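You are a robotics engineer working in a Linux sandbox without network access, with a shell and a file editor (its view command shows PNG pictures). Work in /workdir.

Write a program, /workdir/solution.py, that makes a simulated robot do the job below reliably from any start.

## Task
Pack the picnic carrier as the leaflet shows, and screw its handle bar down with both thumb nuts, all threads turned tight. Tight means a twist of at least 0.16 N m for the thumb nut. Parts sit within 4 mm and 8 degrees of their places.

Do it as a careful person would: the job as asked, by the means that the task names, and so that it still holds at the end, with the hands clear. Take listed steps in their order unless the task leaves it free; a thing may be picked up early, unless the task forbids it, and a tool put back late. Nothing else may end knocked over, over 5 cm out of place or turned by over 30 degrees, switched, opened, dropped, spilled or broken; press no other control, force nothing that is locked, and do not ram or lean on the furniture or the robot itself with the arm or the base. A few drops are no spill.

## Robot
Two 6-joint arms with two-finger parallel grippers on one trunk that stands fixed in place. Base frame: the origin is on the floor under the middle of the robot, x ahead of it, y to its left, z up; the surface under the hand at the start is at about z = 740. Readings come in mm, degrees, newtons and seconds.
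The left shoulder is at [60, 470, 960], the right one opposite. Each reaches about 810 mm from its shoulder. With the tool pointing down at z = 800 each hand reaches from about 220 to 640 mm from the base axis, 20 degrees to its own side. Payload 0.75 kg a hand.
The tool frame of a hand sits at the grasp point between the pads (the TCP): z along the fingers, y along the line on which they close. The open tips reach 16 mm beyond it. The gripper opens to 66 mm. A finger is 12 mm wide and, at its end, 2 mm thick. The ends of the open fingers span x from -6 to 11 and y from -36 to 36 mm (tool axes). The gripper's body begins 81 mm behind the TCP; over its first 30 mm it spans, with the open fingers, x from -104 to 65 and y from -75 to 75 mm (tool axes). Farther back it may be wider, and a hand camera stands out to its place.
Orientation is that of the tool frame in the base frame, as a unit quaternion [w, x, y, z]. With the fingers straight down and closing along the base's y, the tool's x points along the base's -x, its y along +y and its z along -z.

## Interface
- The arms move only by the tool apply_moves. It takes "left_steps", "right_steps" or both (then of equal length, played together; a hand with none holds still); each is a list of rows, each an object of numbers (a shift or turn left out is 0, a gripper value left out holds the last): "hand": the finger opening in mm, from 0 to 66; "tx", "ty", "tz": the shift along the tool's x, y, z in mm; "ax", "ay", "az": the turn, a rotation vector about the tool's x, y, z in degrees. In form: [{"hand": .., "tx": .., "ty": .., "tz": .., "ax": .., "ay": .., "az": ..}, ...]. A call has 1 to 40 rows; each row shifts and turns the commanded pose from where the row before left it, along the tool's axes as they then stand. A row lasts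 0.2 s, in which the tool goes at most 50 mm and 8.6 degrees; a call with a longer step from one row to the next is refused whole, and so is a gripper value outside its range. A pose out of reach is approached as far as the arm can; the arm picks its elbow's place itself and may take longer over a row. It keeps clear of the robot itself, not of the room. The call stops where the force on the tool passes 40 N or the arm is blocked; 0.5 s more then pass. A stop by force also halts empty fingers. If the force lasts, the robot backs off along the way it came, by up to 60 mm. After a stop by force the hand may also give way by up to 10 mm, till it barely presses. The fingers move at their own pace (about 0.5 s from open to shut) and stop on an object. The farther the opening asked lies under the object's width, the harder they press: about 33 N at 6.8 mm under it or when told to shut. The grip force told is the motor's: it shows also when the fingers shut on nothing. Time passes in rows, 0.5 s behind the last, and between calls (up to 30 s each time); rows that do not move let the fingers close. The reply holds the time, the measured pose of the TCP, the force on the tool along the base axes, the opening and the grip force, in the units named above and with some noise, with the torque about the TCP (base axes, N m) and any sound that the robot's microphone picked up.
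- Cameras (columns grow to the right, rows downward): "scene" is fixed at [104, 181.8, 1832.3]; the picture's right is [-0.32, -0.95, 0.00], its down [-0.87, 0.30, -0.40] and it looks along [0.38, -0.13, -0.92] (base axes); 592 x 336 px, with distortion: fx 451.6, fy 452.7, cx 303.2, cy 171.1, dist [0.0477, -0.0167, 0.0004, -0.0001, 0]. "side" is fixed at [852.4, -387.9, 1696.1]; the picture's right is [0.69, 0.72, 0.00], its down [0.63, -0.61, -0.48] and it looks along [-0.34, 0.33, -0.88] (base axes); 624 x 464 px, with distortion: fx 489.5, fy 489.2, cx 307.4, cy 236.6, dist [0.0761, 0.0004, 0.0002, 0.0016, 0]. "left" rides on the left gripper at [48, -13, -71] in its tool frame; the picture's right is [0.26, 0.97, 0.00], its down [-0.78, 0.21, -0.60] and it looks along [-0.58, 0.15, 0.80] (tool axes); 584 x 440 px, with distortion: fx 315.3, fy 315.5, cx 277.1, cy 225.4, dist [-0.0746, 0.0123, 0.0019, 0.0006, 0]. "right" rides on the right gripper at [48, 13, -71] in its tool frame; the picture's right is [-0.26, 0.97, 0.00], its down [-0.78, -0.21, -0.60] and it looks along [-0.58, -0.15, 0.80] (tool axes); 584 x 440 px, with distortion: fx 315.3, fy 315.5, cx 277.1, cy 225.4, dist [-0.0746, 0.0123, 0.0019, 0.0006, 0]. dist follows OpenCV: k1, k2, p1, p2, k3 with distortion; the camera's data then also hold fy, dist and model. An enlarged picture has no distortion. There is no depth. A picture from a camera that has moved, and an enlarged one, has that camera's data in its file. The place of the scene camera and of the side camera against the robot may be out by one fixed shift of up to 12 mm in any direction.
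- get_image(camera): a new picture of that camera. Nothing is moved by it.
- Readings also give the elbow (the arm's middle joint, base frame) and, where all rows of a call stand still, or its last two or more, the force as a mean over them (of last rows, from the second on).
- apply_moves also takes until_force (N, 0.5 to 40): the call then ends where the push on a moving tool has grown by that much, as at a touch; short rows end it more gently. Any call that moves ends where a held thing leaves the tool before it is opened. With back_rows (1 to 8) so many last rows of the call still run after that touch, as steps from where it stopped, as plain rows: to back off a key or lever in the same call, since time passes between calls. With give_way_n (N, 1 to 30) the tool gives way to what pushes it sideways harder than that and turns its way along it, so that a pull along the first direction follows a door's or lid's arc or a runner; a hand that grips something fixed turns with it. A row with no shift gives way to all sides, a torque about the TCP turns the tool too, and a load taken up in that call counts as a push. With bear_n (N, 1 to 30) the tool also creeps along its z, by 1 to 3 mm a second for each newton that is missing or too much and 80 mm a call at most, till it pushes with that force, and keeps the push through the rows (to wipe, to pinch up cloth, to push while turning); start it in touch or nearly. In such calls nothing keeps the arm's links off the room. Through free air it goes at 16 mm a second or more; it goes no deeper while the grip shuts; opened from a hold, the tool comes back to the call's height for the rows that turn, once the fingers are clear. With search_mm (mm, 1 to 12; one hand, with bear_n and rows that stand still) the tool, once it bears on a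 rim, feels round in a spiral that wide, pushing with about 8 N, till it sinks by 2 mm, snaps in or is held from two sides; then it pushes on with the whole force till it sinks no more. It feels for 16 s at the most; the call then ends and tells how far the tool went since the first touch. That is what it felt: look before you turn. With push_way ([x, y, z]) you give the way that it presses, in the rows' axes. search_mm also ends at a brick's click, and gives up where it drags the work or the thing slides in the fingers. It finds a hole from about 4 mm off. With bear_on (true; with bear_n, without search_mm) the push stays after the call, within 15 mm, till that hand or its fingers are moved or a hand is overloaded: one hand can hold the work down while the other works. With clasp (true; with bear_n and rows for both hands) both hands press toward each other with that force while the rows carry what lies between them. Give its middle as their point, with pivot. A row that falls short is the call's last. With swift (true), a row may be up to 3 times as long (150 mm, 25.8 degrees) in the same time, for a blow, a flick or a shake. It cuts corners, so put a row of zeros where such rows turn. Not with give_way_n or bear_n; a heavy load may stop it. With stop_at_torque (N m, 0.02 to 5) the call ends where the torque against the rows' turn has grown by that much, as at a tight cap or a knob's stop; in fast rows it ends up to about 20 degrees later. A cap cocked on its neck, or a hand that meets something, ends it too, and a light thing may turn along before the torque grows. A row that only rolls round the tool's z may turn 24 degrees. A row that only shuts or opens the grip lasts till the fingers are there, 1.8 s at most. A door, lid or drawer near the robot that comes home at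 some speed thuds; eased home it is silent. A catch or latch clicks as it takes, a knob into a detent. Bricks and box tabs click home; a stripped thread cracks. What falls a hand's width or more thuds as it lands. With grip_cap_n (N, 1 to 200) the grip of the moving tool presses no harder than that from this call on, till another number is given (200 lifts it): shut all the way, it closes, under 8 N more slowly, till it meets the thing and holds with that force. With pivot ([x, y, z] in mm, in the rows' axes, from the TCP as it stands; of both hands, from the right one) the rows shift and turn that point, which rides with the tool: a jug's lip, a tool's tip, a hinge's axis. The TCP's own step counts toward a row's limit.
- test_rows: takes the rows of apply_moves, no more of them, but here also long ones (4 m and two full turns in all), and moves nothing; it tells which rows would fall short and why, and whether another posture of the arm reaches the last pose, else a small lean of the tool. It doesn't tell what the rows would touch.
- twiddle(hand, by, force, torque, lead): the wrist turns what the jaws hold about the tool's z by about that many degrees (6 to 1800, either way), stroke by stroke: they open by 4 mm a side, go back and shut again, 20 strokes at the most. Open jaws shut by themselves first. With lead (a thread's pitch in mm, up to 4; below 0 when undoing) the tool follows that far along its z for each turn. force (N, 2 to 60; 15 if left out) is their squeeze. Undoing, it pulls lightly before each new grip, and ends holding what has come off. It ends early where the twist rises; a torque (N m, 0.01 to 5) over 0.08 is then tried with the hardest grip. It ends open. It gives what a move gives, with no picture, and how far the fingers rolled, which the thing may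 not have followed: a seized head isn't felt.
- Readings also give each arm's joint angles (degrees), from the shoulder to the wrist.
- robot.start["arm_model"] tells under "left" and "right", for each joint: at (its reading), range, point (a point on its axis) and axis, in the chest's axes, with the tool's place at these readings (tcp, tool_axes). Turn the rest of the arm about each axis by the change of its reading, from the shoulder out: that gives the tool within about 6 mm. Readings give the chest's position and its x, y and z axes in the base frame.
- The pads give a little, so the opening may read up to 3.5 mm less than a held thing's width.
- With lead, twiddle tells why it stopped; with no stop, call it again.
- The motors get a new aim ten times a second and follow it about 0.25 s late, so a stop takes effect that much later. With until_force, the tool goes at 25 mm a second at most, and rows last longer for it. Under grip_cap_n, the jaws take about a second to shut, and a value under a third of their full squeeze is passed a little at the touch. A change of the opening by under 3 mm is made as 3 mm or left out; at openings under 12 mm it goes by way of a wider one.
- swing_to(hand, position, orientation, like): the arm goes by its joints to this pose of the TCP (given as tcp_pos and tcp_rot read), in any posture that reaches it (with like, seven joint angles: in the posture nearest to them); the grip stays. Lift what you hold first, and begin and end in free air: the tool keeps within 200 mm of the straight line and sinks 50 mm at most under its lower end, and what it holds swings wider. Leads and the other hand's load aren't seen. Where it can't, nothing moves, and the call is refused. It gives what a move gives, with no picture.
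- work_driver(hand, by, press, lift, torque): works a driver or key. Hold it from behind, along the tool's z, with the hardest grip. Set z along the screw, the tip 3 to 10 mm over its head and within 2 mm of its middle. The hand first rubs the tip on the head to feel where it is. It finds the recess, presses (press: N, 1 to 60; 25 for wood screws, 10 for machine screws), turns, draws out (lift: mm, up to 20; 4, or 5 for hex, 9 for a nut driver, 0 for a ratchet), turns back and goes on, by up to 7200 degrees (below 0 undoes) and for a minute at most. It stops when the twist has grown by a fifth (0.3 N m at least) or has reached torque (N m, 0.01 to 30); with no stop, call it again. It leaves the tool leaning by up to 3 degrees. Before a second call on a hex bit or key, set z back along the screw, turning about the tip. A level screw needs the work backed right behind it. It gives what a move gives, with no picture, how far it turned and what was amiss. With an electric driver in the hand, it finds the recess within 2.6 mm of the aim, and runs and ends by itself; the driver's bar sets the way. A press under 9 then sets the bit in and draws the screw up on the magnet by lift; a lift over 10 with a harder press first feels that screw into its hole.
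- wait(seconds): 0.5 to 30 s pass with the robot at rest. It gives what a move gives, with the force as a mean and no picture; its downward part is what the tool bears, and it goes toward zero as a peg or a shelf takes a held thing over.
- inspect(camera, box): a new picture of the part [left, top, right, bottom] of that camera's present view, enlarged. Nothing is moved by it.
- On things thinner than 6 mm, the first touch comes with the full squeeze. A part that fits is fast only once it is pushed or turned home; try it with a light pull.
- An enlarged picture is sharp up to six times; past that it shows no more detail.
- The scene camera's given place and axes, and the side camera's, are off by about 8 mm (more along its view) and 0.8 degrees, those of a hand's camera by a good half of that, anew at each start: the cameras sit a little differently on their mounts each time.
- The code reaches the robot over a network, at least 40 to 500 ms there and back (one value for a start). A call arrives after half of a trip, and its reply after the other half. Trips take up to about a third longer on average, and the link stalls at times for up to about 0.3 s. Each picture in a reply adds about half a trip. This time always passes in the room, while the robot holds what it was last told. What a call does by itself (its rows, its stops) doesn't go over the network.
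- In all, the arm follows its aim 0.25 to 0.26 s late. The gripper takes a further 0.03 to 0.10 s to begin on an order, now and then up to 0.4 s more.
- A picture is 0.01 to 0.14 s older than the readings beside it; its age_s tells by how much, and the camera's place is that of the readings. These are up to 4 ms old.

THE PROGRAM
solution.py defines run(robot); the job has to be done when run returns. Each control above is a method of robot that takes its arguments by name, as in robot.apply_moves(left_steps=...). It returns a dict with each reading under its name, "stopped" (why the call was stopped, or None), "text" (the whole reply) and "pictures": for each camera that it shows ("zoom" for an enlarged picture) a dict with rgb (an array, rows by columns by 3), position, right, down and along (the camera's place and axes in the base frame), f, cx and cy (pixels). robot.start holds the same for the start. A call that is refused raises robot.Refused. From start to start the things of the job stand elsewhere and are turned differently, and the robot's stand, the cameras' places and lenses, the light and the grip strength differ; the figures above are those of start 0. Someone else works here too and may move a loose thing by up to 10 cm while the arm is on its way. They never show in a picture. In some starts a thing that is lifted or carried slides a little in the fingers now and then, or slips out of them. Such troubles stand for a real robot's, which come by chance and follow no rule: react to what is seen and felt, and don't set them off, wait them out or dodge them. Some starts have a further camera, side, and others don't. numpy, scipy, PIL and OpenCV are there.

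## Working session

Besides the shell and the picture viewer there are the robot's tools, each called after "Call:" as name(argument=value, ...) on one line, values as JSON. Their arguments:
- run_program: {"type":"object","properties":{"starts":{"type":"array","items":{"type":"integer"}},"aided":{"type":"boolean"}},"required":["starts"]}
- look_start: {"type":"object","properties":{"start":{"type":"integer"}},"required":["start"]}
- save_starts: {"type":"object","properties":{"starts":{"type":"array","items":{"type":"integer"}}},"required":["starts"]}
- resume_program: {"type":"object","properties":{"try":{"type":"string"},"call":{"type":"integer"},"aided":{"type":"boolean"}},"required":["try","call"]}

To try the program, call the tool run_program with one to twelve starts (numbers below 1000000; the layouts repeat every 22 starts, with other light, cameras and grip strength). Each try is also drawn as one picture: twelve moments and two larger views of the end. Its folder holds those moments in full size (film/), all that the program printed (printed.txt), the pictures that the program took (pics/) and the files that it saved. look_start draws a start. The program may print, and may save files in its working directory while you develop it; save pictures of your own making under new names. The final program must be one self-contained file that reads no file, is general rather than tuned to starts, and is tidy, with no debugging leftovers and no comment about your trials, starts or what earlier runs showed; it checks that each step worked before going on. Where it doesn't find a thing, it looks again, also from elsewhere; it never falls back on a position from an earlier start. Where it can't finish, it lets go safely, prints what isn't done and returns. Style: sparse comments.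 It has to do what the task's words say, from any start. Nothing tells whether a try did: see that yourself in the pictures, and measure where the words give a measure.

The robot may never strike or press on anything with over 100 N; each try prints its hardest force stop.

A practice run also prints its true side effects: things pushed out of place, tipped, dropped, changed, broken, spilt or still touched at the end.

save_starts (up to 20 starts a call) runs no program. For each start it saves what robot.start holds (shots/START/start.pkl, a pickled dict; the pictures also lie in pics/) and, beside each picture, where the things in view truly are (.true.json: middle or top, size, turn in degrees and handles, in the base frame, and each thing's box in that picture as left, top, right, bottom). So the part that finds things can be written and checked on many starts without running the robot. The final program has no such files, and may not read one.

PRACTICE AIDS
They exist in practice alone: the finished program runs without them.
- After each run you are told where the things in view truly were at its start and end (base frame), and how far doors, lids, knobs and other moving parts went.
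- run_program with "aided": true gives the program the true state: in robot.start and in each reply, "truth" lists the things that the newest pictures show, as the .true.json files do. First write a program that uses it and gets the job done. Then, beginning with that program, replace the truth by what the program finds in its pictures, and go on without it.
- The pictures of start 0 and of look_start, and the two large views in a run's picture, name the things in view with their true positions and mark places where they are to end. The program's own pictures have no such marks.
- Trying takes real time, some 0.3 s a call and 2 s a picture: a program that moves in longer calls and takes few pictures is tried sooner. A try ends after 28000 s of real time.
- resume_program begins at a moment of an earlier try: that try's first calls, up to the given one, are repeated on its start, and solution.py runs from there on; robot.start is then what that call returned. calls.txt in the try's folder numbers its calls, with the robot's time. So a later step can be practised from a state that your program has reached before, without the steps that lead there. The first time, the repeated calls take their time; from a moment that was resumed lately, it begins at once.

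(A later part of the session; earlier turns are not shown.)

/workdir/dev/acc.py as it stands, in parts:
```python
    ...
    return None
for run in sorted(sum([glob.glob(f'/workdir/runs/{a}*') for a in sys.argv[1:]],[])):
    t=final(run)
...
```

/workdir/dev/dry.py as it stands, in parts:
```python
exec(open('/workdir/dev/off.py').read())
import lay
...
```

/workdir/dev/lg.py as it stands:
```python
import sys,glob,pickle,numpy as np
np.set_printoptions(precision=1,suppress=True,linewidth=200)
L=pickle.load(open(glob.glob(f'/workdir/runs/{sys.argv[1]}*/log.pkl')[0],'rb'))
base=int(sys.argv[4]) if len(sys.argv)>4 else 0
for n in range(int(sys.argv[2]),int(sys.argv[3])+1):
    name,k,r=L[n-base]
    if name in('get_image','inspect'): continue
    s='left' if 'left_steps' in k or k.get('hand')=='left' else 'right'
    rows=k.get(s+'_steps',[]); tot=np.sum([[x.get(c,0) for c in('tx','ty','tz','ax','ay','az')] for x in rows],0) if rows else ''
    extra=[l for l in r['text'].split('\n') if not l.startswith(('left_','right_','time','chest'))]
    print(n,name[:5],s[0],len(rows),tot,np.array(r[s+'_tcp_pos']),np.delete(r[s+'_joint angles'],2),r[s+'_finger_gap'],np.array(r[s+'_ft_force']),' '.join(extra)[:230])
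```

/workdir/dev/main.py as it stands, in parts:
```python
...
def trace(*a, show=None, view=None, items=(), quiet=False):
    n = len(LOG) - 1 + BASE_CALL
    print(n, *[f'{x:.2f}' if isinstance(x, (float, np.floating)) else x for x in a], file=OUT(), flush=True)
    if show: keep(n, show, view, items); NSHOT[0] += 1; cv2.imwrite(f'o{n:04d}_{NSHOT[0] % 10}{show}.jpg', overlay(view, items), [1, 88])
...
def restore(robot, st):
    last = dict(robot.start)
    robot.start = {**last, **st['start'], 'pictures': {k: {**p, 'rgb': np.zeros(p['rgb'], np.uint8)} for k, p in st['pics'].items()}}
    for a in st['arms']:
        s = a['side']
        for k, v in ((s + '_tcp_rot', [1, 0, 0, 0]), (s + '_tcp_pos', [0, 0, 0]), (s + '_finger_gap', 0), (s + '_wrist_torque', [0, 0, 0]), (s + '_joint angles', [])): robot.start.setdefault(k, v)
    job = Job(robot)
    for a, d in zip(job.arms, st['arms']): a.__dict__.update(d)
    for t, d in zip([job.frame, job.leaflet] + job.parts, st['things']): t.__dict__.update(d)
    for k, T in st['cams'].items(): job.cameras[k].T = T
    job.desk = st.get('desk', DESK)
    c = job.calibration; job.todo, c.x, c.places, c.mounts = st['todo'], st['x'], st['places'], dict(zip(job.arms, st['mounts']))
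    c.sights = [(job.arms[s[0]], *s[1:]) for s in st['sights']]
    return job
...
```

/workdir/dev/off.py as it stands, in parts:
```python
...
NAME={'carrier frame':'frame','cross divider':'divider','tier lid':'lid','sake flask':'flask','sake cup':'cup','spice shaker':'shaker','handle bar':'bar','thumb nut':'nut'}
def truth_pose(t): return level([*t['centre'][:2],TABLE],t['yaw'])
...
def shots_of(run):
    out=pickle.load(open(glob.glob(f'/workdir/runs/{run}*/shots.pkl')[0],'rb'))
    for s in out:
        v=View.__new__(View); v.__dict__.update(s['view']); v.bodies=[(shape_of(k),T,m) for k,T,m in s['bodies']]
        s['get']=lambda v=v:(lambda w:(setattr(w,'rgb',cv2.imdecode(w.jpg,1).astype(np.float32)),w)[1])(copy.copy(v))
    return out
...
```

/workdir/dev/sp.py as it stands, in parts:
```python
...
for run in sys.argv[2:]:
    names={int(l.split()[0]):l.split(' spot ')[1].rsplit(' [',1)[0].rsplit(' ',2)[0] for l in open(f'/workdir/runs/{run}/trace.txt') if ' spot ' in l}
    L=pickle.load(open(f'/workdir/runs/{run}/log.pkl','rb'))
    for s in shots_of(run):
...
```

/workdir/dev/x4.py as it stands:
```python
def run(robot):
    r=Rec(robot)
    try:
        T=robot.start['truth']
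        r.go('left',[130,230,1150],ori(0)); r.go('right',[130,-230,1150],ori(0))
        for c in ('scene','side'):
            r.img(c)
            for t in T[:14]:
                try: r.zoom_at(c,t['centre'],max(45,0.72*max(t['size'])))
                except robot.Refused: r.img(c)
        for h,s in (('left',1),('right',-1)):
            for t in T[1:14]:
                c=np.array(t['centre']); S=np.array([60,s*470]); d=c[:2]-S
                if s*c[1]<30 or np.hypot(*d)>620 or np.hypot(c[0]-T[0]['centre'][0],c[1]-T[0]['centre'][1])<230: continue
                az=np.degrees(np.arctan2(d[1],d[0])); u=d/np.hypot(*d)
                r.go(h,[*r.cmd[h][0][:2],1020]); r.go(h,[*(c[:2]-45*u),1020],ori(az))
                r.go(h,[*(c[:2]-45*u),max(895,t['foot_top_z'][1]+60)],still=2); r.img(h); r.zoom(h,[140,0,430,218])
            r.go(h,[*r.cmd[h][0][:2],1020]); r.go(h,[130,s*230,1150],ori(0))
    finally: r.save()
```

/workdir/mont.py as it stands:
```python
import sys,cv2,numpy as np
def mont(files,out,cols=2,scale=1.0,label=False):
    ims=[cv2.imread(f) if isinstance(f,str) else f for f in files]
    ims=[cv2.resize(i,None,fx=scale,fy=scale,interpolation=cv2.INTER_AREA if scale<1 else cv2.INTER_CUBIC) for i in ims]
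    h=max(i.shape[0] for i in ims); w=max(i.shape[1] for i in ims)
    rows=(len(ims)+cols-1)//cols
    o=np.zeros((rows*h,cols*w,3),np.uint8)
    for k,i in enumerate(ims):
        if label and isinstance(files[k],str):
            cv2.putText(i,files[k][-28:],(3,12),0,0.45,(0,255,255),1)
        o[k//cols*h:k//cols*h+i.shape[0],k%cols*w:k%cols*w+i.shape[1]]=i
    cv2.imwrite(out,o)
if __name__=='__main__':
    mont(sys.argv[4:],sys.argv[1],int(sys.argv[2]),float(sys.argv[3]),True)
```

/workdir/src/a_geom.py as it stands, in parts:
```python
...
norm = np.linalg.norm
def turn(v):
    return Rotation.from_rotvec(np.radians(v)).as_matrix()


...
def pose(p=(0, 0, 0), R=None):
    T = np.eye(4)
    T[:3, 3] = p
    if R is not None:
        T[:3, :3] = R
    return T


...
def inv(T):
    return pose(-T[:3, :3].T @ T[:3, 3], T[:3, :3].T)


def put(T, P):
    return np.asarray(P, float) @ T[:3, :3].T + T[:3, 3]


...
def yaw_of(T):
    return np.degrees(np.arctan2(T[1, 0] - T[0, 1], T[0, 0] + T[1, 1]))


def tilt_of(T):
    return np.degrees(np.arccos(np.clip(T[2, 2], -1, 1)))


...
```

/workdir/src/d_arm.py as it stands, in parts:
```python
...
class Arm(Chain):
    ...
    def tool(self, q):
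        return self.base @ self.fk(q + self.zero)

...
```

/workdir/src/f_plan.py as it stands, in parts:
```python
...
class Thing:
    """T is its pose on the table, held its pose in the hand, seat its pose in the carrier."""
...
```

```bash
cd /workdir; grep -H "AGAIN" runs/032*/trace.txt | sed 's/runs\///; s/\/trace.txt//'; echo; awk '/===== .* flask/{n++} n>=2' runs/032_start13/trace.txt | cut -c1-170 | head -24; echo; awk '/===== .* shaker/{n++} n>=1' runs/032_start18/trace.txt | cut -c1-170 | grep -v "search" | head -70
```

```text
032_start12:98 AGAIN the divider is not in the fingers
032_start12:101 AGAIN the divider stands elsewhere
032_start13:270 AGAIN the flask slipped from the hand
032_start13:317 AGAIN the flask slipped from the hand
032_start17:53 AGAIN the nut is not in the fingers
032_start17:56 AGAIN the nut stands elsewhere
032_start17:167 AGAIN the white tier slipped from the hand
032_start18:333 AGAIN the lid slipped from the hand
032_start18:362 AGAIN the lid has slid too far in the fingers
032_start18:418 AGAIN the shaker has slid too far in the fingers
032_start18:429 AGAIN the shaker is not where it was
032_start18:476 AGAIN the shaker is nowhere to be seen
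032_start19:320 AGAIN the shaker has slid too far in the fingers

===== 307 flask real 327
307 fetch flask 7.73 1 [ 490.47 -122.15]
309 spot flask 0.49 0.57 [-0.4  -0.43  0.02 -0.01 -0.   -0.  ] 1.00
313   near flask 0.30 0.58 1.00 146 [-0.61  0.01  0.54 -0.01 -0.03 -0.  ]
316 took flask right tilt 30.00 gap 24.30 [ 1.1   0.31  1.41 -0.07  0.16 -0.11] q [30. 63. 42. -1. 45. -1.]
317 STOP right stopped in row 8 (right hand): the held thing left the tool; the commanded pose is now the measured one
317 AGAIN the flask slipped from the hand
329 register scene 0.65 [ 0.33 -0.36  0.54  0.02  0.15 -0.05]
329 search flask None None
329 searched
339 register side 0.58 [ 2.72 -7.75  2.82 -0.55  0.09  0.35]
339 search flask None None
339 searched
341 search flask None None
341 searched
343 search flask None None
343 searched
345 search flask None None
345 searched
347 search flask None None
347 searched
350 search flask None None
350 searched
352 search flask None None

===== 401 shaker real 459
401 fetch shaker 5.92 0 [337.8   75.41]
404 spot shaker 0.43 0.55 [-0.09  1.22 -0.    0.   -0.    0.  ] 1.00
407   near shaker 0.41 0.48 1.00 171 [-0.17  0.01  0.04  0.   -0.05 -0.  ]
416 took shaker right tilt 14.00 gap 8.30 [-0.21 -0.01  0.35  0.05 -0.12  0.07] q [17. 63. 41.  2. 64.  5.]
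418   held 0.40 86 [ -2.46  -0.56   7.39  -0.01 -25.29  -0.6 ] gap 8.30
418   carrier 0.31 399 [-0.92 19.   -0.2   0.05 -0.01  0.22]
418   askew 25.29 42.99 inf
418 AGAIN the shaker has slid too far in the fingers
422   held 0.59 115 [  1.47  -0.55   1.65   0.12 -36.37  -0.58] gap 8.30
424   down [ 2.64  2.56  0.23  0.54 -0.53 -0.05]
429 spot shaker 0.12 0.24 [ 1.98 -2.    0.    0.    0.    0.  ] 1.00
429 AGAIN the shaker is not where it was
441 register scene 0.64 [ 0.04  4.68 -0.32  0.21  0.08 -0.13]
451 register side 0.56 [ 2.81  6.98  2.76  0.3  -0.02  0.09]
476 AGAIN the shaker is nowhere to be seen
488 register scene 0.64 [-0.01  0.02  0.03  0.02  0.    0.  ]
498 register side 0.56 [ 0.3   0.44  0.39  0.03 -0.   -0.04]
Traceback (most recent call last):
  File "solution.py", line 1957, in run
    JOB.append(job); job.run(); print('FINISHED', f'real {time.time() - T0:.0f}')
                     ~~~~~~~^^
  File "solution.py", line 1885, in run
    seats.remove(self.persist(self.pack, name, seats))
                 ~~~~~~~~~~~~^^^^^^^^^^^^^^^^^^^^^^^^
  File "solution.py", line 1543, in persist
    self.recover()
    ~~~~~~~~~~~~^^
  File "solution.py", line 1536, in recover
    raise mishap(f'the {thing.name} is nowhere to be seen')
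<run_path>.Trouble: the shaker is nowhere to be seen
```

```bash
cd /workdir && for f in runs/03[012]*/trace.txt; do awk -v f=$(basename $(dirname $f)) '/took shaker/{p=($0 ~ /tilt 14/); if(p){sub(/ q .*/,""); printf "\n%s %s\n", f, $0}} p&&/  held/{gsub(/ +/," "); printf "      %s\n", $0} /RESULT|AGAIN/{if(p) print "      " $0; p=0}' $f; done | cut -c1-110 | grep -v '^$' | awk '/took/{n=0} {n++} n<=3 || /RESULT|AGAIN/' | head -130
```

```text
030_start1 247 took shaker right tilt 14.00 gap 8.20 [ 0.8   0.11  1.02 -0.04  0.09 -0.17]
      249 held 0.60 137 [ 0.57 0.06 0.79 0.31 3.63 -0.11] gap 8.10
      249 AGAIN the shaker has slid too far in the fingers
030_start1 269 took shaker right tilt 14.00 gap 8.40 [-0.33 -0.1   1.08  0.19 -0.03 -0.3 ]
      271 held 0.65 119 [ 0.9 0.35 1.64 -1.51 -22.52 0.59] gap 8.40
      271 AGAIN the shaker has slid too far in the fingers
030_start1 312 took shaker left tilt 14.00 gap 8.20 [ 0.67  0.55  1.21 -0.04  0.14 -0.02]
      314 held 0.48 135 [ 0.96 0.08 1.13 -0.35 0.67 0.09] gap 8.20
      316 held 0.49 135 [ 1.4 0.14 1.04 -0.31 1.3 0.08] gap 8.20
      329 RESULT shaker 0.34 0.67 [-0.11  0.44  1.9  -0.   -0.18  0.01]
030_start2 444 took shaker right tilt 14.00 gap 8.40 [ 0.55  0.28  0.38  0.13 -0.29  0.02]
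      446 held 0.65 132 [ 0.76 0.05 0.34 0.22 1.2 -0.06] gap 8.40
      448 held 0.67 132 [ 0.47 0.02 0.13 0.23 1.54 -0.07] gap 8.40
      448 AGAIN the shaker has slid too far in the fingers
030_start2 467 took shaker right tilt 14.00 gap 8.40 [ 0.66  0.06  0.34 -0.09  0.14  0.3 ]
      469 held 0.67 131 [ 0.52 0.02 0.33 0.14 -0.54 -0.03] gap 8.40
      471 held 0.70 131 [ 0.56 0.03 0.3 0.17 -0.63 -0.04] gap 8.40
      482 RESULT shaker 0.52 0.70 [-0.01  0.23  0.07  0.02 -0.27 -0.07]
030_start4 250 took shaker right tilt 14.00 gap 8.50 [ 0.43 -0.43  0.73  0.06 -0.07 -0.42]
      252 held 0.66 137 [ 1.89 0.02 -1.94 0.47 -0.58 -0.11] gap 8.50
      252 AGAIN the shaker has slid too far in the fingers
030_start4 271 took shaker right tilt 14.00 gap 8.50 [-0.06  0.53  1.23  0.02 -0.08 -0.5 ]
      273 held 0.53 133 [ 0.12 0.06 1.23 -0.22 -0.03 0.06] gap 8.50
      275 held 0.62 137 [ 1.17 0.09 -0.88 -0.32 -0.77 0.08] gap 8.50
      275 AGAIN the shaker has slid too far in the fingers
030_start4 295 took shaker right tilt 14.00 gap 8.50 [ 0.55  0.17  1.08  0.11  0.07 -0.21]
      297 held 0.54 134 [ 0.68 -0.23 1.03 0.7 -0.18 -0.19] gap 8.50
      299 held 0.57 135 [ 0.77 -0.21 0.93 0.84 -0.35 -0.22] gap 8.50
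      309 RESULT shaker 0.53 0.65 [-0.12 -0.04  2.08  0.05 -0.06 -0.07]
030_start5 246 took shaker right tilt 14.00 gap 8.30 [ 0.31 -0.33  1.4   0.04  0.11  0.48]
      248 held 0.48 136 [ 0.54 -0.36 1.37 1.37 0.03 -0.36] gap 8.30
      250 held 0.61 136 [ 0.63 -0.35 1.24 1.55 0.03 -0.4 ] gap 8.30
      260 RESULT shaker 0.49 0.67 [-0.27 -0.02  0.57 -0.04  0.02  0.09]
030_start6 279 took shaker right tilt 14.00 gap 8.40 [ 0.64 -0.63  0.43  0.18  0.09 -0.12]
      281 held 0.44 138 [-0.15 -0.07 -0.47 0.34 7.67 -0.06] gap 8.40
      281 AGAIN the shaker has slid too far in the fingers
030_start6 302 took shaker right tilt 14.00 gap 8.40 [-0.18  0.74  0.33 -0.17 -0.2  -0.05]
      304 held 0.64 133 [ 0.04 -0.09 0.43 0.14 -0.56 -0.04] gap 8.40
      306 held 0.66 133 [ 0.11 -0.08 0.41 0.18 -0.73 -0.05] gap 8.40
      318 RESULT shaker 0.58 0.73 [-0.   -0.15  0.7   0.02 -0.06  0.01]
030_start7 327 took shaker left tilt 14.00 gap 8.30 [ 0.37 -0.35  0.93 -0.05  0.26  0.2 ]
      329 held 0.70 138 [ 1.38 -0.09 -0.08 0.31 -0.9 -0.09] gap 8.30
      329 AGAIN the shaker has slid too far in the fingers
030_start7 347 took shaker left tilt 14.00 gap 8.30 [-0.13  0.09  0.69 -0.18  0.11 -0.2 ]
      349 held 0.56 136 [ 0.15 -0.15 0.65 0.81 0.3 -0.21] gap 8.30
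      351 held 0.63 136 [ 0.31 -0.12 0.54 0.9 0.19 -0.23] gap 8.30
      361 RESULT shaker 0.35 0.70 [ 0.21  0.53  0.52 -0.04 -0.29  0.3 ]
031_start10 443 took shaker right tilt 14.00 gap 8.10 [ 0.69 -0.04  0.96  0.04 -0.04 -0.17]
      445 held 0.69 144 [ 1.9 0.2 -0.4 -0.44 -0.05 0.12] gap 8.10
      447 held 0.68 144 [ 1.96 0.19 -0.43 -0.47 -0.11 0.12] gap 8.10
      456 RESULT shaker 0.35 0.71 [ 0.38 -0.05  0.7  -0.11 -0.07  0.18]
031_start13 264 took shaker right tilt 14.00 gap 8.10 [-0.1   0.17  0.8  -0.09  0.02 -0.03]
      266 held 0.58 137 [ 0.89 0.02 0.88 -0.2 1.28 0.06] gap 8.40
      268 held 0.66 137 [ 1. 0.03 0.82 -0.15 1.31 0.05] gap 8.40
      281 RESULT shaker 0.50 0.65 [-0.41  0.    1.32  0.06 -0.09  0.02]
031_start14 281 took shaker right tilt 14.00 gap 8.40 [ 0.96 -0.25  0.99 -0.07  0.03  0.09]
      283 held 0.61 146 [ 1.28 -0.01 0.94 -0.16 -0.38 0.04] gap 8.40
      285 held 0.64 146 [ 1.49 -0.02 0.8 -0.21 -0.53 0.05] gap 8.40
      296 RESULT shaker 0.46 0.65 [ 0.16 -0.57  0.8   0.09 -0.08 -0.18]
031_start15 216 took shaker left tilt 14.00 gap 8.40 [ 0.58 -0.93  0.55  0.07 -0.06  0.08]
      218 held 0.74 140 [ 1.55 -0.13 -0.96 0.71 0.36 -0.18] gap 8.40
      220 held 0.74 140 [ 1.53 -0.15 -0.99 0.68 0.37 -0.18] gap 8.40
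      229 RESULT shaker 0.46 0.63 [ 0.19  0.09  0.75  0.09 -0.1   0.06]
031_start8 254 took shaker right tilt 14.00 gap 8.30 [ 0.72 -0.37  1.41  0.07  0.08 -0.22]
      256 held 0.61 133 [ 1.67 0.04 0.83 -0.78 -0.9 0.19] gap 8.30
      258 held 0.63 132 [ 1.73 0.02 0.7 -0.88 -0.92 0.21] gap 8.30
      268 RESULT shaker 0.48 0.66 [ 0.26 -0.01  1.13  0.05  0.13 -0.09]
031_start9 674 took shaker left tilt 14.00 gap 8.30 [-0.11 -0.66  0.77 -0.05  0.19  0.01]
      676 held 0.54 104 [ 0.32 -0.52 0.42 0.22 -22.92 -0.59] gap 8.20
      676 AGAIN the shaker has slid too far in the fingers
031_start9 695 took shaker left tilt 14.00 gap 8.20 [ 0.33 -0.53  1.09 -0.22  0.24 -0.26]
      696 AGAIN the left arm did not get where it was sent
032_start11 296 took shaker right tilt 14.00 gap 8.60 [ 0.    0.88  0.22 -0.15  0.03  0.11]
      298 held 0.68 134 [ 0.96 -0.06 -0.42 0.58 -1.43 -0.14] gap 8.60
      300 held 0.69 134 [ 0.96 -0.03 -0.49 0.62 -1.5 -0.15] gap 8.60
      309 RESULT shaker 0.49 0.65 [ 0.06  0.42  0.72  0.09 -0.05 -0.23]
032_start12 309 took shaker left tilt 14.00 gap 8.50 [-0.36 -0.03  1.01  0.22  0.05  0.18]
      311 held 0.61 135 [ 0.3 0.25 0.98 -0.76 0.02 0.2 ] gap 8.50
      313 held 0.71 135 [ 0.58 0.17 0.83 -0.8 -0.21 0.21] gap 8.50
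      326 RESULT shaker 0.36 0.68 [-0.07 -0.43  0.86  0.07 -0.07 -0.12]
032_start13 247 took shaker right tilt 14.00 gap 8.10 [-0.14  0.03  0.56 -0.2  -0.15  0.25]
      249 held 0.74 141 [ 2.35 0.33 -1. -1.83 0.46 0.49] gap 8.40
      251 held 0.75 141 [ 2.34 0.29 -0.99 -1.9 0.51 0.51] gap 8.40
      260 RESULT shaker 0.52 0.68 [ 0.02  0.06  1.29  0.01 -0.11  0.16]
032_start16 266 took shaker right tilt 14.00 gap 8.20 [ 1.21 -0.54  0.92  0.06  0.24 -0.01]
      268 held 0.68 142 [ 2.53 0.01 -0.53 0.33 -0.68 -0.08] gap 8.20
      270 held 0.70 143 [ 2.6 -0.01 -0.6 0.32 -0.73 -0.08] gap 8.20
      283 RESULT shaker 0.51 0.71 [ 0.06 -0.3   0.68 -0.   -0.02  0.06]
032_start17 263 took shaker right tilt 14.00 gap 8.30 [-0.75  0.24  0.59 -0.18 -0.16 -0.02]
      265 held 0.70 133 [-0.35 0.2 0.67 -1.71 -0.39 0.44] gap 8.30
      267 held 0.76 134 [-0.23 0.14 0.57 -1.92 -0.42 0.49] gap 8.30
      278 RESULT shaker 0.47 0.67 [-0.09 -0.1   0.31 -0.04 -0.04 -0.31]
032_start18 416 took shaker right tilt 14.00 gap 8.30 [-0.21 -0.01  0.35  0.05 -0.12  0.07]
      418 held 0.40 86 [ -2.46 -0.56 7.39 -0.01 -25.29 -0.6 ] gap 8.30
      418 AGAIN the shaker has slid too far in the fingers
032_start19 316 took shaker right tilt 14.00 gap 8.10 [ 0.41 -0.04  0.2   0.03  0.11 -0.1 ]
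      318 held 0.62 142 [ 1.34 0.09 -0.39 -0.31 3.04 0.06] gap 8.40
      320 held 0.63 145 [ 1.42 -0.03 -0.54 -0.45 3.01 0.08] gap 8.40
      320 AGAIN the shaker has slid too far in the fingers
032_start19 340 took shaker right tilt 14.00 gap 8.40 [ 0.84  0.11 -0.2   0.04 -0.03 -0.01]
      342 held 0.65 142 [ 1.54 -0.13 -0.08 0.88 0.62 -0.24] gap 8.40
      344 held 0.62 142 [ 1.65 -0.15 -0.13 0.92 0.58 -0.26] gap 8.40
      357 RESULT shaker 0.43 0.69 [-0.38 -0.5   1.42  0.05 -0.22  0.22]
032_start9 285 took shaker right tilt 14.00 gap 8.30 [-0.15  0.15  1.34  0.13  0.15  0.04]
      287 held 0.60 132 [-0.12 -0.08 1.31 -0.42 -0.02 0.11] gap 8.30
      289 held 0.58 132 [-0.11 -0.09 1.24 -0.51 0.03 0.13] gap 8.30
      300 RESULT shaker 0.48 0.67 [-0.43  0.41  1.83  0.08 -0.02  0.14]
```

```bash
cd /workdir && python3 mont.py /tmp/m.png 3 1 runs/032_start18/o0407* runs/032_start18/o0418*held* runs/032_start18/o0422*held* runs/032_start18/o0429* runs/032_start19/o0320*held* $(ls runs/032_start16/o0*held* | sed -n 30p); python3 dev/lg.py 032_start18 407 429 | cut -c1-150
```

```text
408 apply r 4 [ 7.9 -2.4 22.7  0.1  0.7  0.2] [ 632.5 -284.1  834.5] [17.2 51.4 52.2  2.5 65.2  3.9] 20.8 [1.5 0.2 2.6] right joints allow a turn abou
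409 apply r 1 [-3.1  6.4 -2.2 -0.  -0.6  0.1] [ 633.8 -283.3  831.7] [17.3 52.1 51.4  2.6 65.4  4.3] 20.8 [-7.5 -2.5  0.7] right joints allow a turn a
410 apply r 1 [ -1.4   0.8 -11.   -0.   -0.7  -0.8] [ 630.5 -282.9  829.9] [17.5 51.7 52.5  2.2 65.1  4.1] 20.8 [19.1  6.  -2.6] right joints allow a 
411 apply r 1 [-5.2 -5.5 -4.8 -0.1 -0.8  1.4] [ 632.8 -282.1  836.2] [17.5 51.6 51.4  2.3 66.   4.5] 20.8 [-2.5 -0.5 -3.1] right joints allow a turn a
412 apply r 1 [10.  -2.3 17.8  0.1  1.9 -0.6] [ 630.9 -284.   829.8] [17.3 51.5 52.8  2.3 64.8  4.2] 20.8 [5.9 2.3 1.7] right joints allow a turn abou
413 apply r 1 [-4.6  0.7 -4.6 -0.1 -0.7 -0. ] [ 631.8 -283.4  833.1] [17.3 51.6 52.1  2.5 65.4  4.1] 20.8 [-14.9  -4.3   0.8] right joints allow a tur
414 apply r 2 [ 4.5 -1.1  8.4  0.2  0.5  0.7] [ 631.9 -283.4  828. ] [17.3 51.9 52.5  2.6 64.7  4.1] 20.8 [-10.4  -3.    3.1] right joints allow a tur
415 apply r 2 [0. 0. 0. 0. 0. 0.] [ 633.2 -284.8  828.5] [17.2 51.9 52.4  2.4 64.5  4.6] 8.3 [-0.6 -0.5  4.2] right joints allow a turn about the tool
416 apply r 2 [0. 0. 0. 0. 0. 0.] [ 633.3 -284.8  828.5] [17.2 51.9 52.4  2.4 64.5  4.6] 8.3 [ 0.  -0.7  3.4] right joints allow a turn about the tool
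417 apply r 22 [ -5.2 480.9 -18.8 -16.5   2.4 -59.5] [341.1  67.  878.2] [ 60.2  50.7  45.2   6.9  73.3 -14. ] 8.3 [0.5 0.1 4. ] right joints allow a 
419 apply r 5 [-16.    1.3 -44.7   0.5  -2.1   0.1] [340.9  67.6 901.3] [ 60.2  50.1  41.9   7.   77.  -13.8] 8.3 [-0.3 -1.3 -4.3] right joints allow 
420 swing r 0  [341.6  68.2 898.9] [ 60.2  50.1  42.5   6.9  76.2 -13.9] 8.3 [ 6.3  9.6 -0.7] 
421 apply r 24 [ 203.9 -136.9   30.8    1.8   25.5   33.1] [ 311.1 -224.3  866. ] [ 42.4  17.9 106.    3.6  69.8  -0.4] 8.3 [0.6 1.4 2.2] right joints
423 apply r 7 [-17.1  -0.9  19.3  -0.1  10.7  -0.8] [ 317.4 -219.6  837.6] [42.3 29.3 96.2  3.5 79.5 -1. ] 8.3 [-6.3 -5.7  0.7] right joints allow a t
424 apply r 4 [-0.5  3.1 11.1  0.3  0.7  0.4] [ 319.1 -217.5  833.8] [42.4 29.7 96.1  3.5 78.5 -0.7] 8.3 [ 4.9  3.  11.3] right joints allow a turn ab
425 apply r 1 [-0.9  0.2 -4.  -0.  -0.8  0. ] [ 319.  -217.4  833.8] [42.4 29.7 96.1  3.4 78.5 -0.4] 8.3 [1.8 1.  6.9] right joints allow a turn about
426 apply r 2 [0. 0. 0. 0. 0. 0.] [ 318.7 -217.3  832.4] [42.5 29.8 96.2  3.5 78.4 -0.5] 18.2 [1.1 0.4 2.2] right joints allow a turn about the tool's
427 apply r 6 [ 22.4   0.6 -66.6  -0.2  -1.9   0. ] [ 317.4 -218.8  891.9] [42.4 23.4 93.8  3.4 86.7 -0.4] 18.2 [ 0.3  0.  -5.6] right joints allow a 
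428 apply r 2 [0. 0. 0. 0. 0. 0.] [ 318.3 -218.2  893.6] [42.4 23.4 93.5  3.4 87.  -0.2] 66.0 [-1.9 -0.9 -3.4] right joints allow a turn about the too
```

View /tmp/m.png

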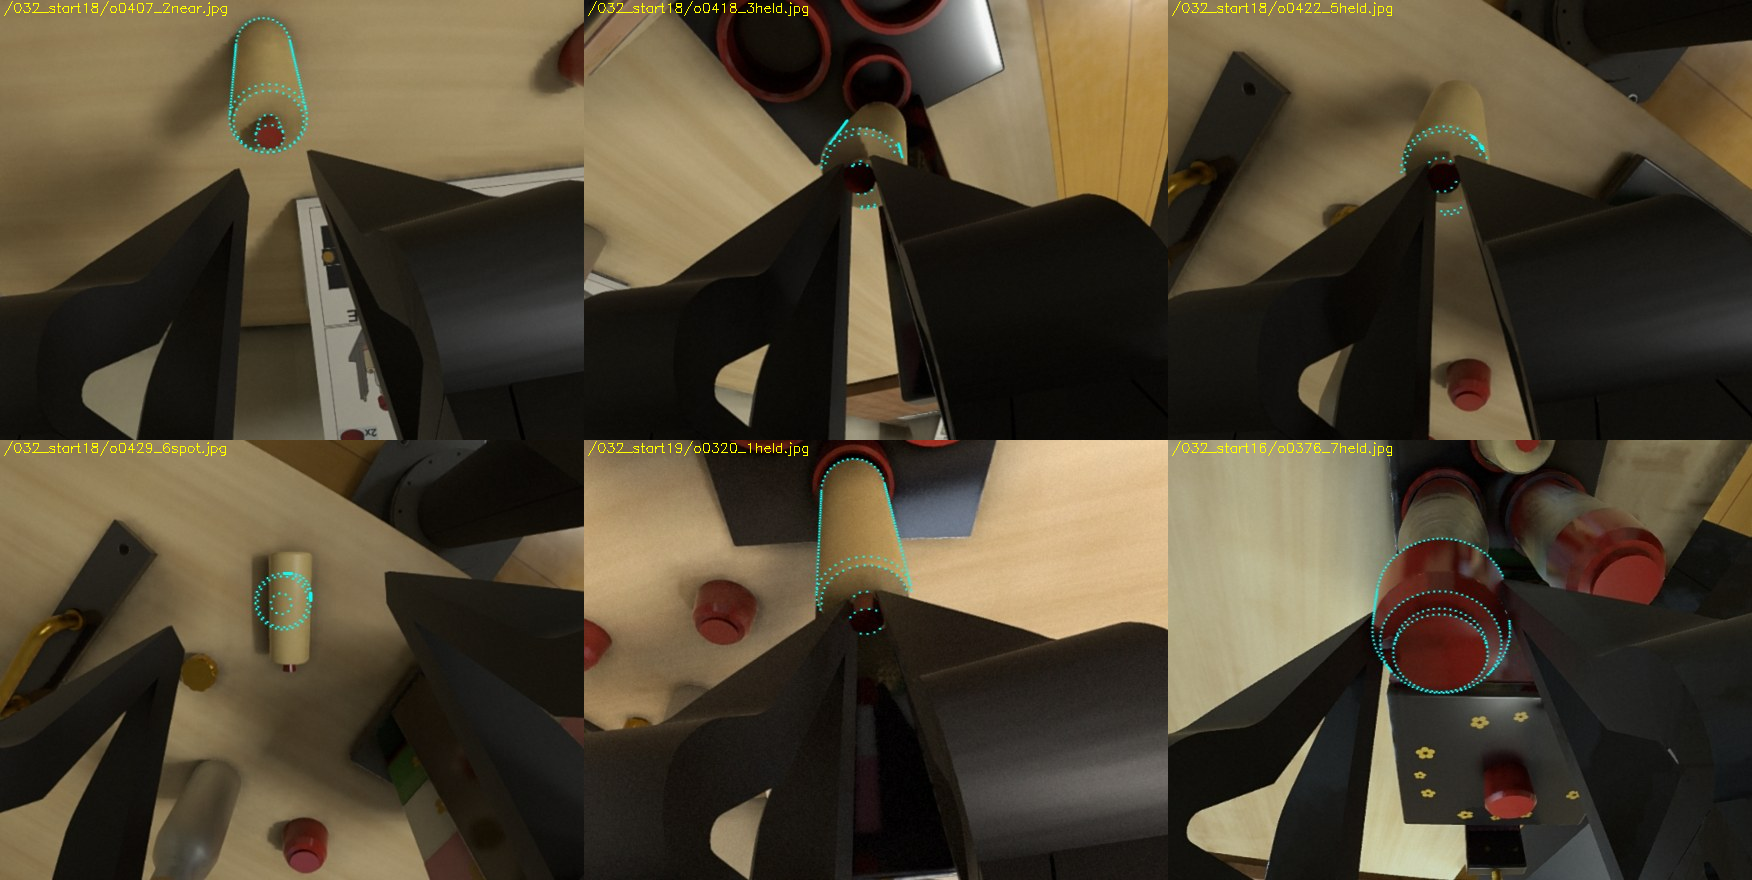

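```bash
cd /workdir && cat > dev/hl.py <<'E'
exec(open('/workdir/dev/off.py').read())
# all held shots: measured tilt against true tilt
out=[]
for run in sorted(sum([glob.glob(f'/workdir/runs/{a}*') for a in sys.argv[1:]],[])):
    run=os.path.basename(run); L=pickle.load(open(f'/workdir/runs/{run}/log.pkl','rb')); name={}; cur=None
    for l in open(f'/workdir/runs/{run}/trace.txt'):
        if ' took ' in l: cur=l.split(' took ')[1].split(' left')[0].split(' right')[0]
        if '  held ' in l: name[int(l.split()[0])]=(cur,l.strip())
    for s in shots_of(run):
        if s['show']!='held': continue
        nm,l=name[s['n']]; F=s['items'][0][1]; th=Thing(nm); c=put(F,Z*th.height/2)
        tr=[x for x in L[s['n']][2].get('truth',[]) if NAME.get(x['name'],x['name'])==nm]
        if not tr: continue
        t=min(tr,key=lambda x:norm(x['centre']-c))
        if abs(t['tilt']-tilt_of(F))>3 or t['tilt']>5: print(run,nm,'true tilt',t['tilt'],'est',round(tilt_of(F),1),(t['centre']-c).round(),l[:90])
E
python3 dev/hl.py 030 031 032
```

```text
030_start1 shaker true tilt 22 est 22.8 [-1.  1. -1.] 271   held 0.65 119 [  0.9    0.35   1.64  -1.51 -22.52   0.59] gap 8.40
030_start2 divider true tilt 4 est 0.5 [-5. -4. -2.] 236   held 0.60 267 [ 1.98 -0.11  0.43 -0.27 -4.12  0.01] gap 2.80
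030_start2 divider true tilt 4 est 0.2 [-5. -5. -3.] 239   held 0.60 272 [ 2.01 -0.12  0.36 -0.35 -4.17 -0.09] gap 2.80
030_start2 divider true tilt 5 est 0.7 [-5. -4. -2.] 245   held 0.60 272 [ 2.03 -0.11  0.27 -0.44 -4.24 -0.13] gap 2.80
030_start2 divider true tilt 4 est 0.2 [-5. -5. -3.] 248   held 0.60 273 [ 2.04 -0.1   0.21 -0.53 -4.32 -0.14] gap 2.80
030_start2 divider true tilt 25 est 25.4 [-5. -3. -1.] 257   held 0.74 294 [  6.43  -0.17  -8.1   -0.08 -28.87  -0.62] gap 2.80
030_start2 cup true tilt 13 est 12.8 [-8. -4. -2.] 565   held 0.70 243 [-1.3  -0.03 -4.52  0.39 13.13  0.29] gap 39.60
030_start2 nut true tilt 0 est 3.3 [-4. -7. -0.] 634   held 0.61 129 [ 2.88  0.06 -1.07  0.08  3.61  0.04] gap 26.40
030_start4 cup true tilt 14 est 14.7 [ 5. -1. -0.] 389   held 0.68 233 [ 0.96  0.27 -1.73  1.24 15.02  0.75] gap 39.50
030_start5 cup true tilt 6 est 5.7 [-2.  0. -1.] 352   held 0.70 228 [ 1.17  0.14  0.78  0.11 -5.67 -0.03] gap 39.70
030_start6 shaker true tilt 4 est 7.5 [-2. -4. -1.] 281   held 0.44 138 [-0.15 -0.07 -0.47  0.34  7.67 -0.06] gap 8.40
030_start6 shaker true tilt 9 est 0.1 [7. 2. 0.] 285   held 0.28 139 [-0.1   0.   -0.4   0.24  7.58 -0.02] gap 8.40
031_start14 cup true tilt 6 est 5.5 [-3.  4. -1.] 402   held 0.70 248 [ 0.35 -0.22 -0.97 -0.81 -6.13  0.38] gap 39.40
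031_start14 nut true tilt 13 est 12.5 [-4.  3. -0.] 499   held 0.46 159 [  0.79  -0.08  -3.92  -0.07 -12.51  -0.01] gap 25.60
031_start15 bar true tilt 0 est 3.9 [0. 3. 5.] 361   held 0.67 159 [ 3.82 -1.64  8.14 -0.36  4.8   0.01] gap 10.10
031_start8 nut true tilt 4 est 0.5 [-1. -1. -1.] 572   held 0.48 138 [ 0.65  0.06 -1.93  0.04  0.2   0.02] gap 26.30
031_start8 nut true tilt 4 est 0.8 [-0. -0. -1.] 595   held 0.45 152 [ 0.69  0.03 -3.35 -0.09  0.14  0.  ] gap 25.90
031_start9 shaker true tilt 21 est 22.9 [ 1. -1. -3.] 676   held 0.54 104 [  0.32  -0.52   0.42   0.22 -22.92  -0.59] gap 8.20
031_start9 shaker true tilt 16 est 16.0 [ 1. -1.  2.] 700   held 0.37 130 [  0.78  -0.23   5.44   1.56 -15.5   -0.47] gap 8.30
032_start12 cup true tilt 19 est 0.6 [18. -8. -4.] 415   held 0.06 227 [-1.69 -0.    0.71  0.    0.14  0.  ] gap 36.30
032_start18 lid true tilt 7 est 7.2 [-4. -2. -1.] 362   held 0.70 207 [ 4.66  0.06 -2.27  0.45 -5.17  0.59] gap 21.80
032_start18 shaker true tilt 25 est 25.1 [-6. -4.  3.] 418   held 0.40 86 [ -2.46  -0.56   7.39  -0.01 -25.29  -0.6 ] gap 8.30
032_start18 shaker true tilt 9 est 11.6 [-16.  -7.  -1.] 422   held 0.59 115 [  1.47  -0.55   1.65   0.12 -36.37  -0.58] gap 8.30
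```

```bash
cd /workdir && cat > /tmp/a.py <<'E'
exec(open('/workdir/dev/off.py').read())
for run,n in (('032_start18',418),('030_start1',271),('031_start9',676),('032_start16',268)):
    L=pickle.load(open(f'/workdir/runs/{run}/log.pkl','rb'))
    s=[s for s in shots_of(run) if s['n']==n and s['show']=='held'][0]
    tr=L[n][2]['truth']; fr=[x for x in tr if 'frame' in x['name']]; sh=[x for x in tr if 'shaker' in x['name']][0]
    Fe=s['things'][0][1]; F=truth_pose(fr[0]) if fr else Fe
    T=s['items'][0][1]; tool=s['view']['tool']
    print(run,'frame est',Fe[:3,3],yaw_of(Fe),'true',F[:3,3],yaw_of(F)); print('  true centre in frame',put(inv(F),sh['centre']),sh['tilt'],sh.get('foot_top_z'),' est bottom/top',put(inv(Fe),put(T,[[0,0,0],[0,0,80]])).round(1).tolist(), 'tool axes in frame', (inv(Fe)@tool)[:3].round(2).T.tolist())
    k=L[n-1][1]; side=list(k)[0].split('_')[0]; rows=k[side+'_steps']
    r0=L[n-2][2]; w,x,y,z=r0[side+'_tcp_rot']; P=pose(r0[side+'_tcp_pos'],Rotation.from_quat([x,y,z,w]).as_matrix()); path=[]
    for r in rows: P=P@pose([r['tx'],r['ty'],r['tz']],turn([r['ax'],r['ay'],r['az']])); path.append(put(inv(Fe),P[:3,3]))
    print('  ',(np.array(path)-path[-1]+put(inv(Fe),tool[:3,3]))[-10:].round().tolist())
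E
python3 /tmp/a.py
```

```text
032_start18 frame est [337.83 -15.6  740.53] 90.00366391819686 true [333.   7. 740.] 89.99999999999999
  true centre in frame [84. -6. 86.] 25 [782.0, 870.0]  est bottom/top [[127.4, -11.9, 46.4], [94.6, -3.1, 118.9]] tool axes in frame [[-0.94, 0.25, -0.24], [0.26, 0.97, 0.0], [0.23, -0.06, -0.97], [91.99, -1.85, 135.65]]
   [[56.0, -66.0, 204.0], [64.0, -50.0, 247.0], [74.0, -35.0, 284.0], [83.0, -17.0, 316.0], [91.0, -3.0, 277.0], [91.0, -3.0, 240.0], [92.0, -3.0, 207.0], [92.0, -3.0, 187.0], [92.0, -2.0, 145.0], [92.0, -2.0, 136.0]]
030_start1 frame est [333.07   0.64 740.62] 90.16342662716764 true [331.  21. 740.] 89.99999999999999
  true centre in frame [84. -4. 86.] 22 [783.0, 869.0]  est bottom/top [[118.5, -5.8, 49.7], [88.1, 0.3, 123.5]] tool axes in frame [[-0.94, 0.25, -0.24], [0.26, 0.96, -0.0], [0.24, -0.07, -0.97], [89.57, -0.32, 135.38]]
   [[57.0, -55.0, 226.0], [67.0, -41.0, 264.0], [74.0, -25.0, 292.0], [86.0, -5.0, 320.0], [90.0, -1.0, 280.0], [89.0, -1.0, 238.0], [91.0, -1.0, 205.0], [89.0, -1.0, 169.0], [90.0, -0.0, 144.0], [90.0, -0.0, 135.0]]
031_start9 frame est [321.55   8.18 740.19] -87.79788717933792 true [326. -15. 740.] -87.0
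  true centre in frame [82.1 -0.3 84. ] 21 [780.0, 868.0]  est bottom/top [[119.5, 7.1, 49.9], [89.4, -0.8, 123.6]] tool axes in frame [[-0.94, -0.25, -0.24], [-0.26, 0.97, 0.0], [0.23, 0.07, -0.97], [90.61, 0.0, 134.18]]
   [[67.0, 46.0, 228.0], [71.0, 40.0, 252.0], [76.0, 25.0, 282.0], [85.0, 8.0, 319.0], [90.0, -0.0, 272.0], [90.0, -0.0, 234.0], [90.0, -0.0, 202.0], [91.0, 0.0, 186.0], [91.0, -0.0, 144.0], [91.0, 0.0, 134.0]]
032_start16 frame est [336.92  -1.35 740.07] -75.99720893242286 true [340.  -5. 740.] -77.0
  true centre in frame [87.55  1.34 85.  ] 1 [784.0, 865.0]  est bottom/top [[89.7, 0.2, 45.4], [88.4, 0.4, 125.4]] tool axes in frame [[-0.94, -0.25, -0.24], [-0.26, 0.97, -0.0], [0.24, 0.06, -0.97], [90.72, 1.03, 135.35]]
   [[116.0, 26.0, 304.0], [104.0, 15.0, 305.0], [93.0, 4.0, 305.0], [92.0, -1.0, 294.0], [91.0, -1.0, 263.0], [91.0, -0.0, 239.0], [90.0, 0.0, 214.0], [91.0, 1.0, 175.0], [91.0, 1.0, 145.0], [91.0, 1.0, 135.0]]
```

```bash
cd /workdir && awk '$1>=395 && $1<=432' runs/032_start12/trace.txt | cut -c1-150; python3 mont.py /tmp/m.png 3 1 $(ls runs/032_start12/o04{0,1,2}*{held,result}* | sort | head -6); grep -h "  near" runs/032*/trace.txt | sed 's/ tier//' | awk '{k=$3; n[k]++; if(!(k in lo)||$4<lo[k])lo[k]=$4; s[k]+=$4; if(!(k in sh)||$6<sh[k])sh[k]=$6} END{for(k in n) print k,n[k],"min merit",lo[k],"mean",s[k]/n[k],"min shown",sh[k]}'; grep -H "  near" runs/032*/trace.txt | sed 's/ tier//' | awk '$4<0.22'; python3 dev/acc.py 032 | awk '/==/{print} /true/{gsub(/\|/," "); if($(NF-10)>1.9) print}'
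```

```text
398   centred [ 0.3   0.16  2.8  -0.14 -0.12 -0.08]
402   carrier 0.56 1195 [-0.05  0.15  0.35  0.03 -0.09 -0.01]
402 RESULT cup 0.48 0.71 [-0.43  0.95 -0.03 -0.02 -0.03 -0.07]
402 fetch cup 10.78 1 [470.1  517.61]
405 spot cup 0.29 0.50 [-0.56 -0.08  0.04  0.    0.    0.01] 1.00
408   near cup 0.31 0.56 1.00 216 [-0.34  0.11  0.4  -0.04 -0.01 -0.  ]
413 took cup left tilt 42.00 gap 39.80 [-1.74 -0.52  0.7   0.23  0.12 -0.19] q [ -38.   75.   40.  -35.   26. -131.]
415   held 0.06 227 [-1.69 -0.    0.71  0.    0.14  0.  ] gap 36.30
417   down [ 1.96  0.9   2.95  0.02 -0.07 -0.07]
422 spot cup 0.57 0.79 [ 9.05  0.25  0.12  0.    0.   -0.02] 1.00
422 fetch cup 0.06 0 [371.17  14.39]
424 spot cup 0.45 0.67 [ 0.25 -0.28  0.   -0.   -0.   -0.  ] 1.00
427   near cup 0.46 0.70 1.00 221 [-0.24 -0.05  0.39  0.04  0.01  0.  ]
430 took cup left tilt 0.00 gap 39.10 [ 0.42 -0.2   0.78  0.19 -0.36 -0.25] q [ 7. 45. 90. -3. 42. -4.]
432   held 0.57 242 [ 0.21  0.13 -1.41  0.15 -0.18  0.  ] gap 39.10
432   carrier 0.50 505 [-0.1   0.45 -0.69 -0.05  0.07 -0.04]
divider 13 min merit 0.03 mean 0.434615 min shown 0.68
nut 28 min merit 0.01 mean 0.336786 min shown 0.99
flask 18 min merit 0.25 mean 0.313889 min shown 1.00
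lid 11 min merit 0.14 mean 0.444545 min shown 0.78
white 9 min merit 0.38 mean 0.517778 min shown 0.54
pink 8 min merit 0.45 mean 0.515 min shown 0.56
frame 8 min merit 0.24 mean 0.31375 min shown 0.36
cup 17 min merit 0.29 mean 0.357059 min shown 1.00
shaker 12 min merit 0.21 mean 0.295 min shown 1.00
bar 6 min merit 0.46 mean 0.57 min shown 0.86
green 8 min merit 0.37 mean 0.51875 min shown 0.59
runs/032_start11/trace.txt:287   near shaker 0.21 0.43 1.00 166 [ 0.2  -0.19 -0.17  0.04 -0.12  0.  ]
runs/032_start12/trace.txt:95   near divider 0.03 0.05 0.68 205 [-0.25 -0.51 -0.    0.02 -0.01  0.05]
runs/032_start17/trace.txt:50   near nut 0.01 0.02 1.00 138 [ 0.08  0.08 -0.   -0.    0.   -0.  ]
runs/032_start18/trace.txt:352   near lid 0.14 0.28 0.79 232 [ 1.12  0.48  0.15 -0.06 -0.1   0.43]
== 032_start11
== 032_start12
== 032_start13
flask       true -130.4 157.9  204.8  yaw   0.0 tilt 90 z 762.0   est   0.2  -0.0
cup         true 100.8  87.9  133.7  yaw   0.0 tilt 0 z 754.0   est   0.0   0.0
cup         true  35.0 432.2  433.6  yaw   0.0 tilt 0 z 754.0   est   0.0   0.0
bar         true 268.7 386.1  470.4  yaw   7.0 tilt 0 z 765.0   est   0.0   0.0
== 032_start16
== 032_start17
== 032_start18
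shaker      true -315.0   7.0  315.1  yaw   0.0 tilt 90 z 754.0   est   0.0   0.0
== 032_start19
lid         true   0.4   2.4   2.4  yaw   0.1 tilt 0 z 895.0   est  -0.0  -0.4
cup         true  -0.9   2.2   2.4  yaw   0.0 tilt 0 z 864.0   est  -0.3   0.1
cup         true   0.7   2.5   2.6  yaw   0.0 tilt 0 z 864.0   est   0.8   0.9
== 032_start9ls: cannot access 'runs/032_start12/o040*held*': No such file or directory
ls: cannot access 'runs/032_start12/o041*result*': No such file or directory
ls: cannot access 'runs/032_start12/o042*held*': No such file or directory
ls: cannot access 'runs/032_start12/o042*result*': No such file or directory
```

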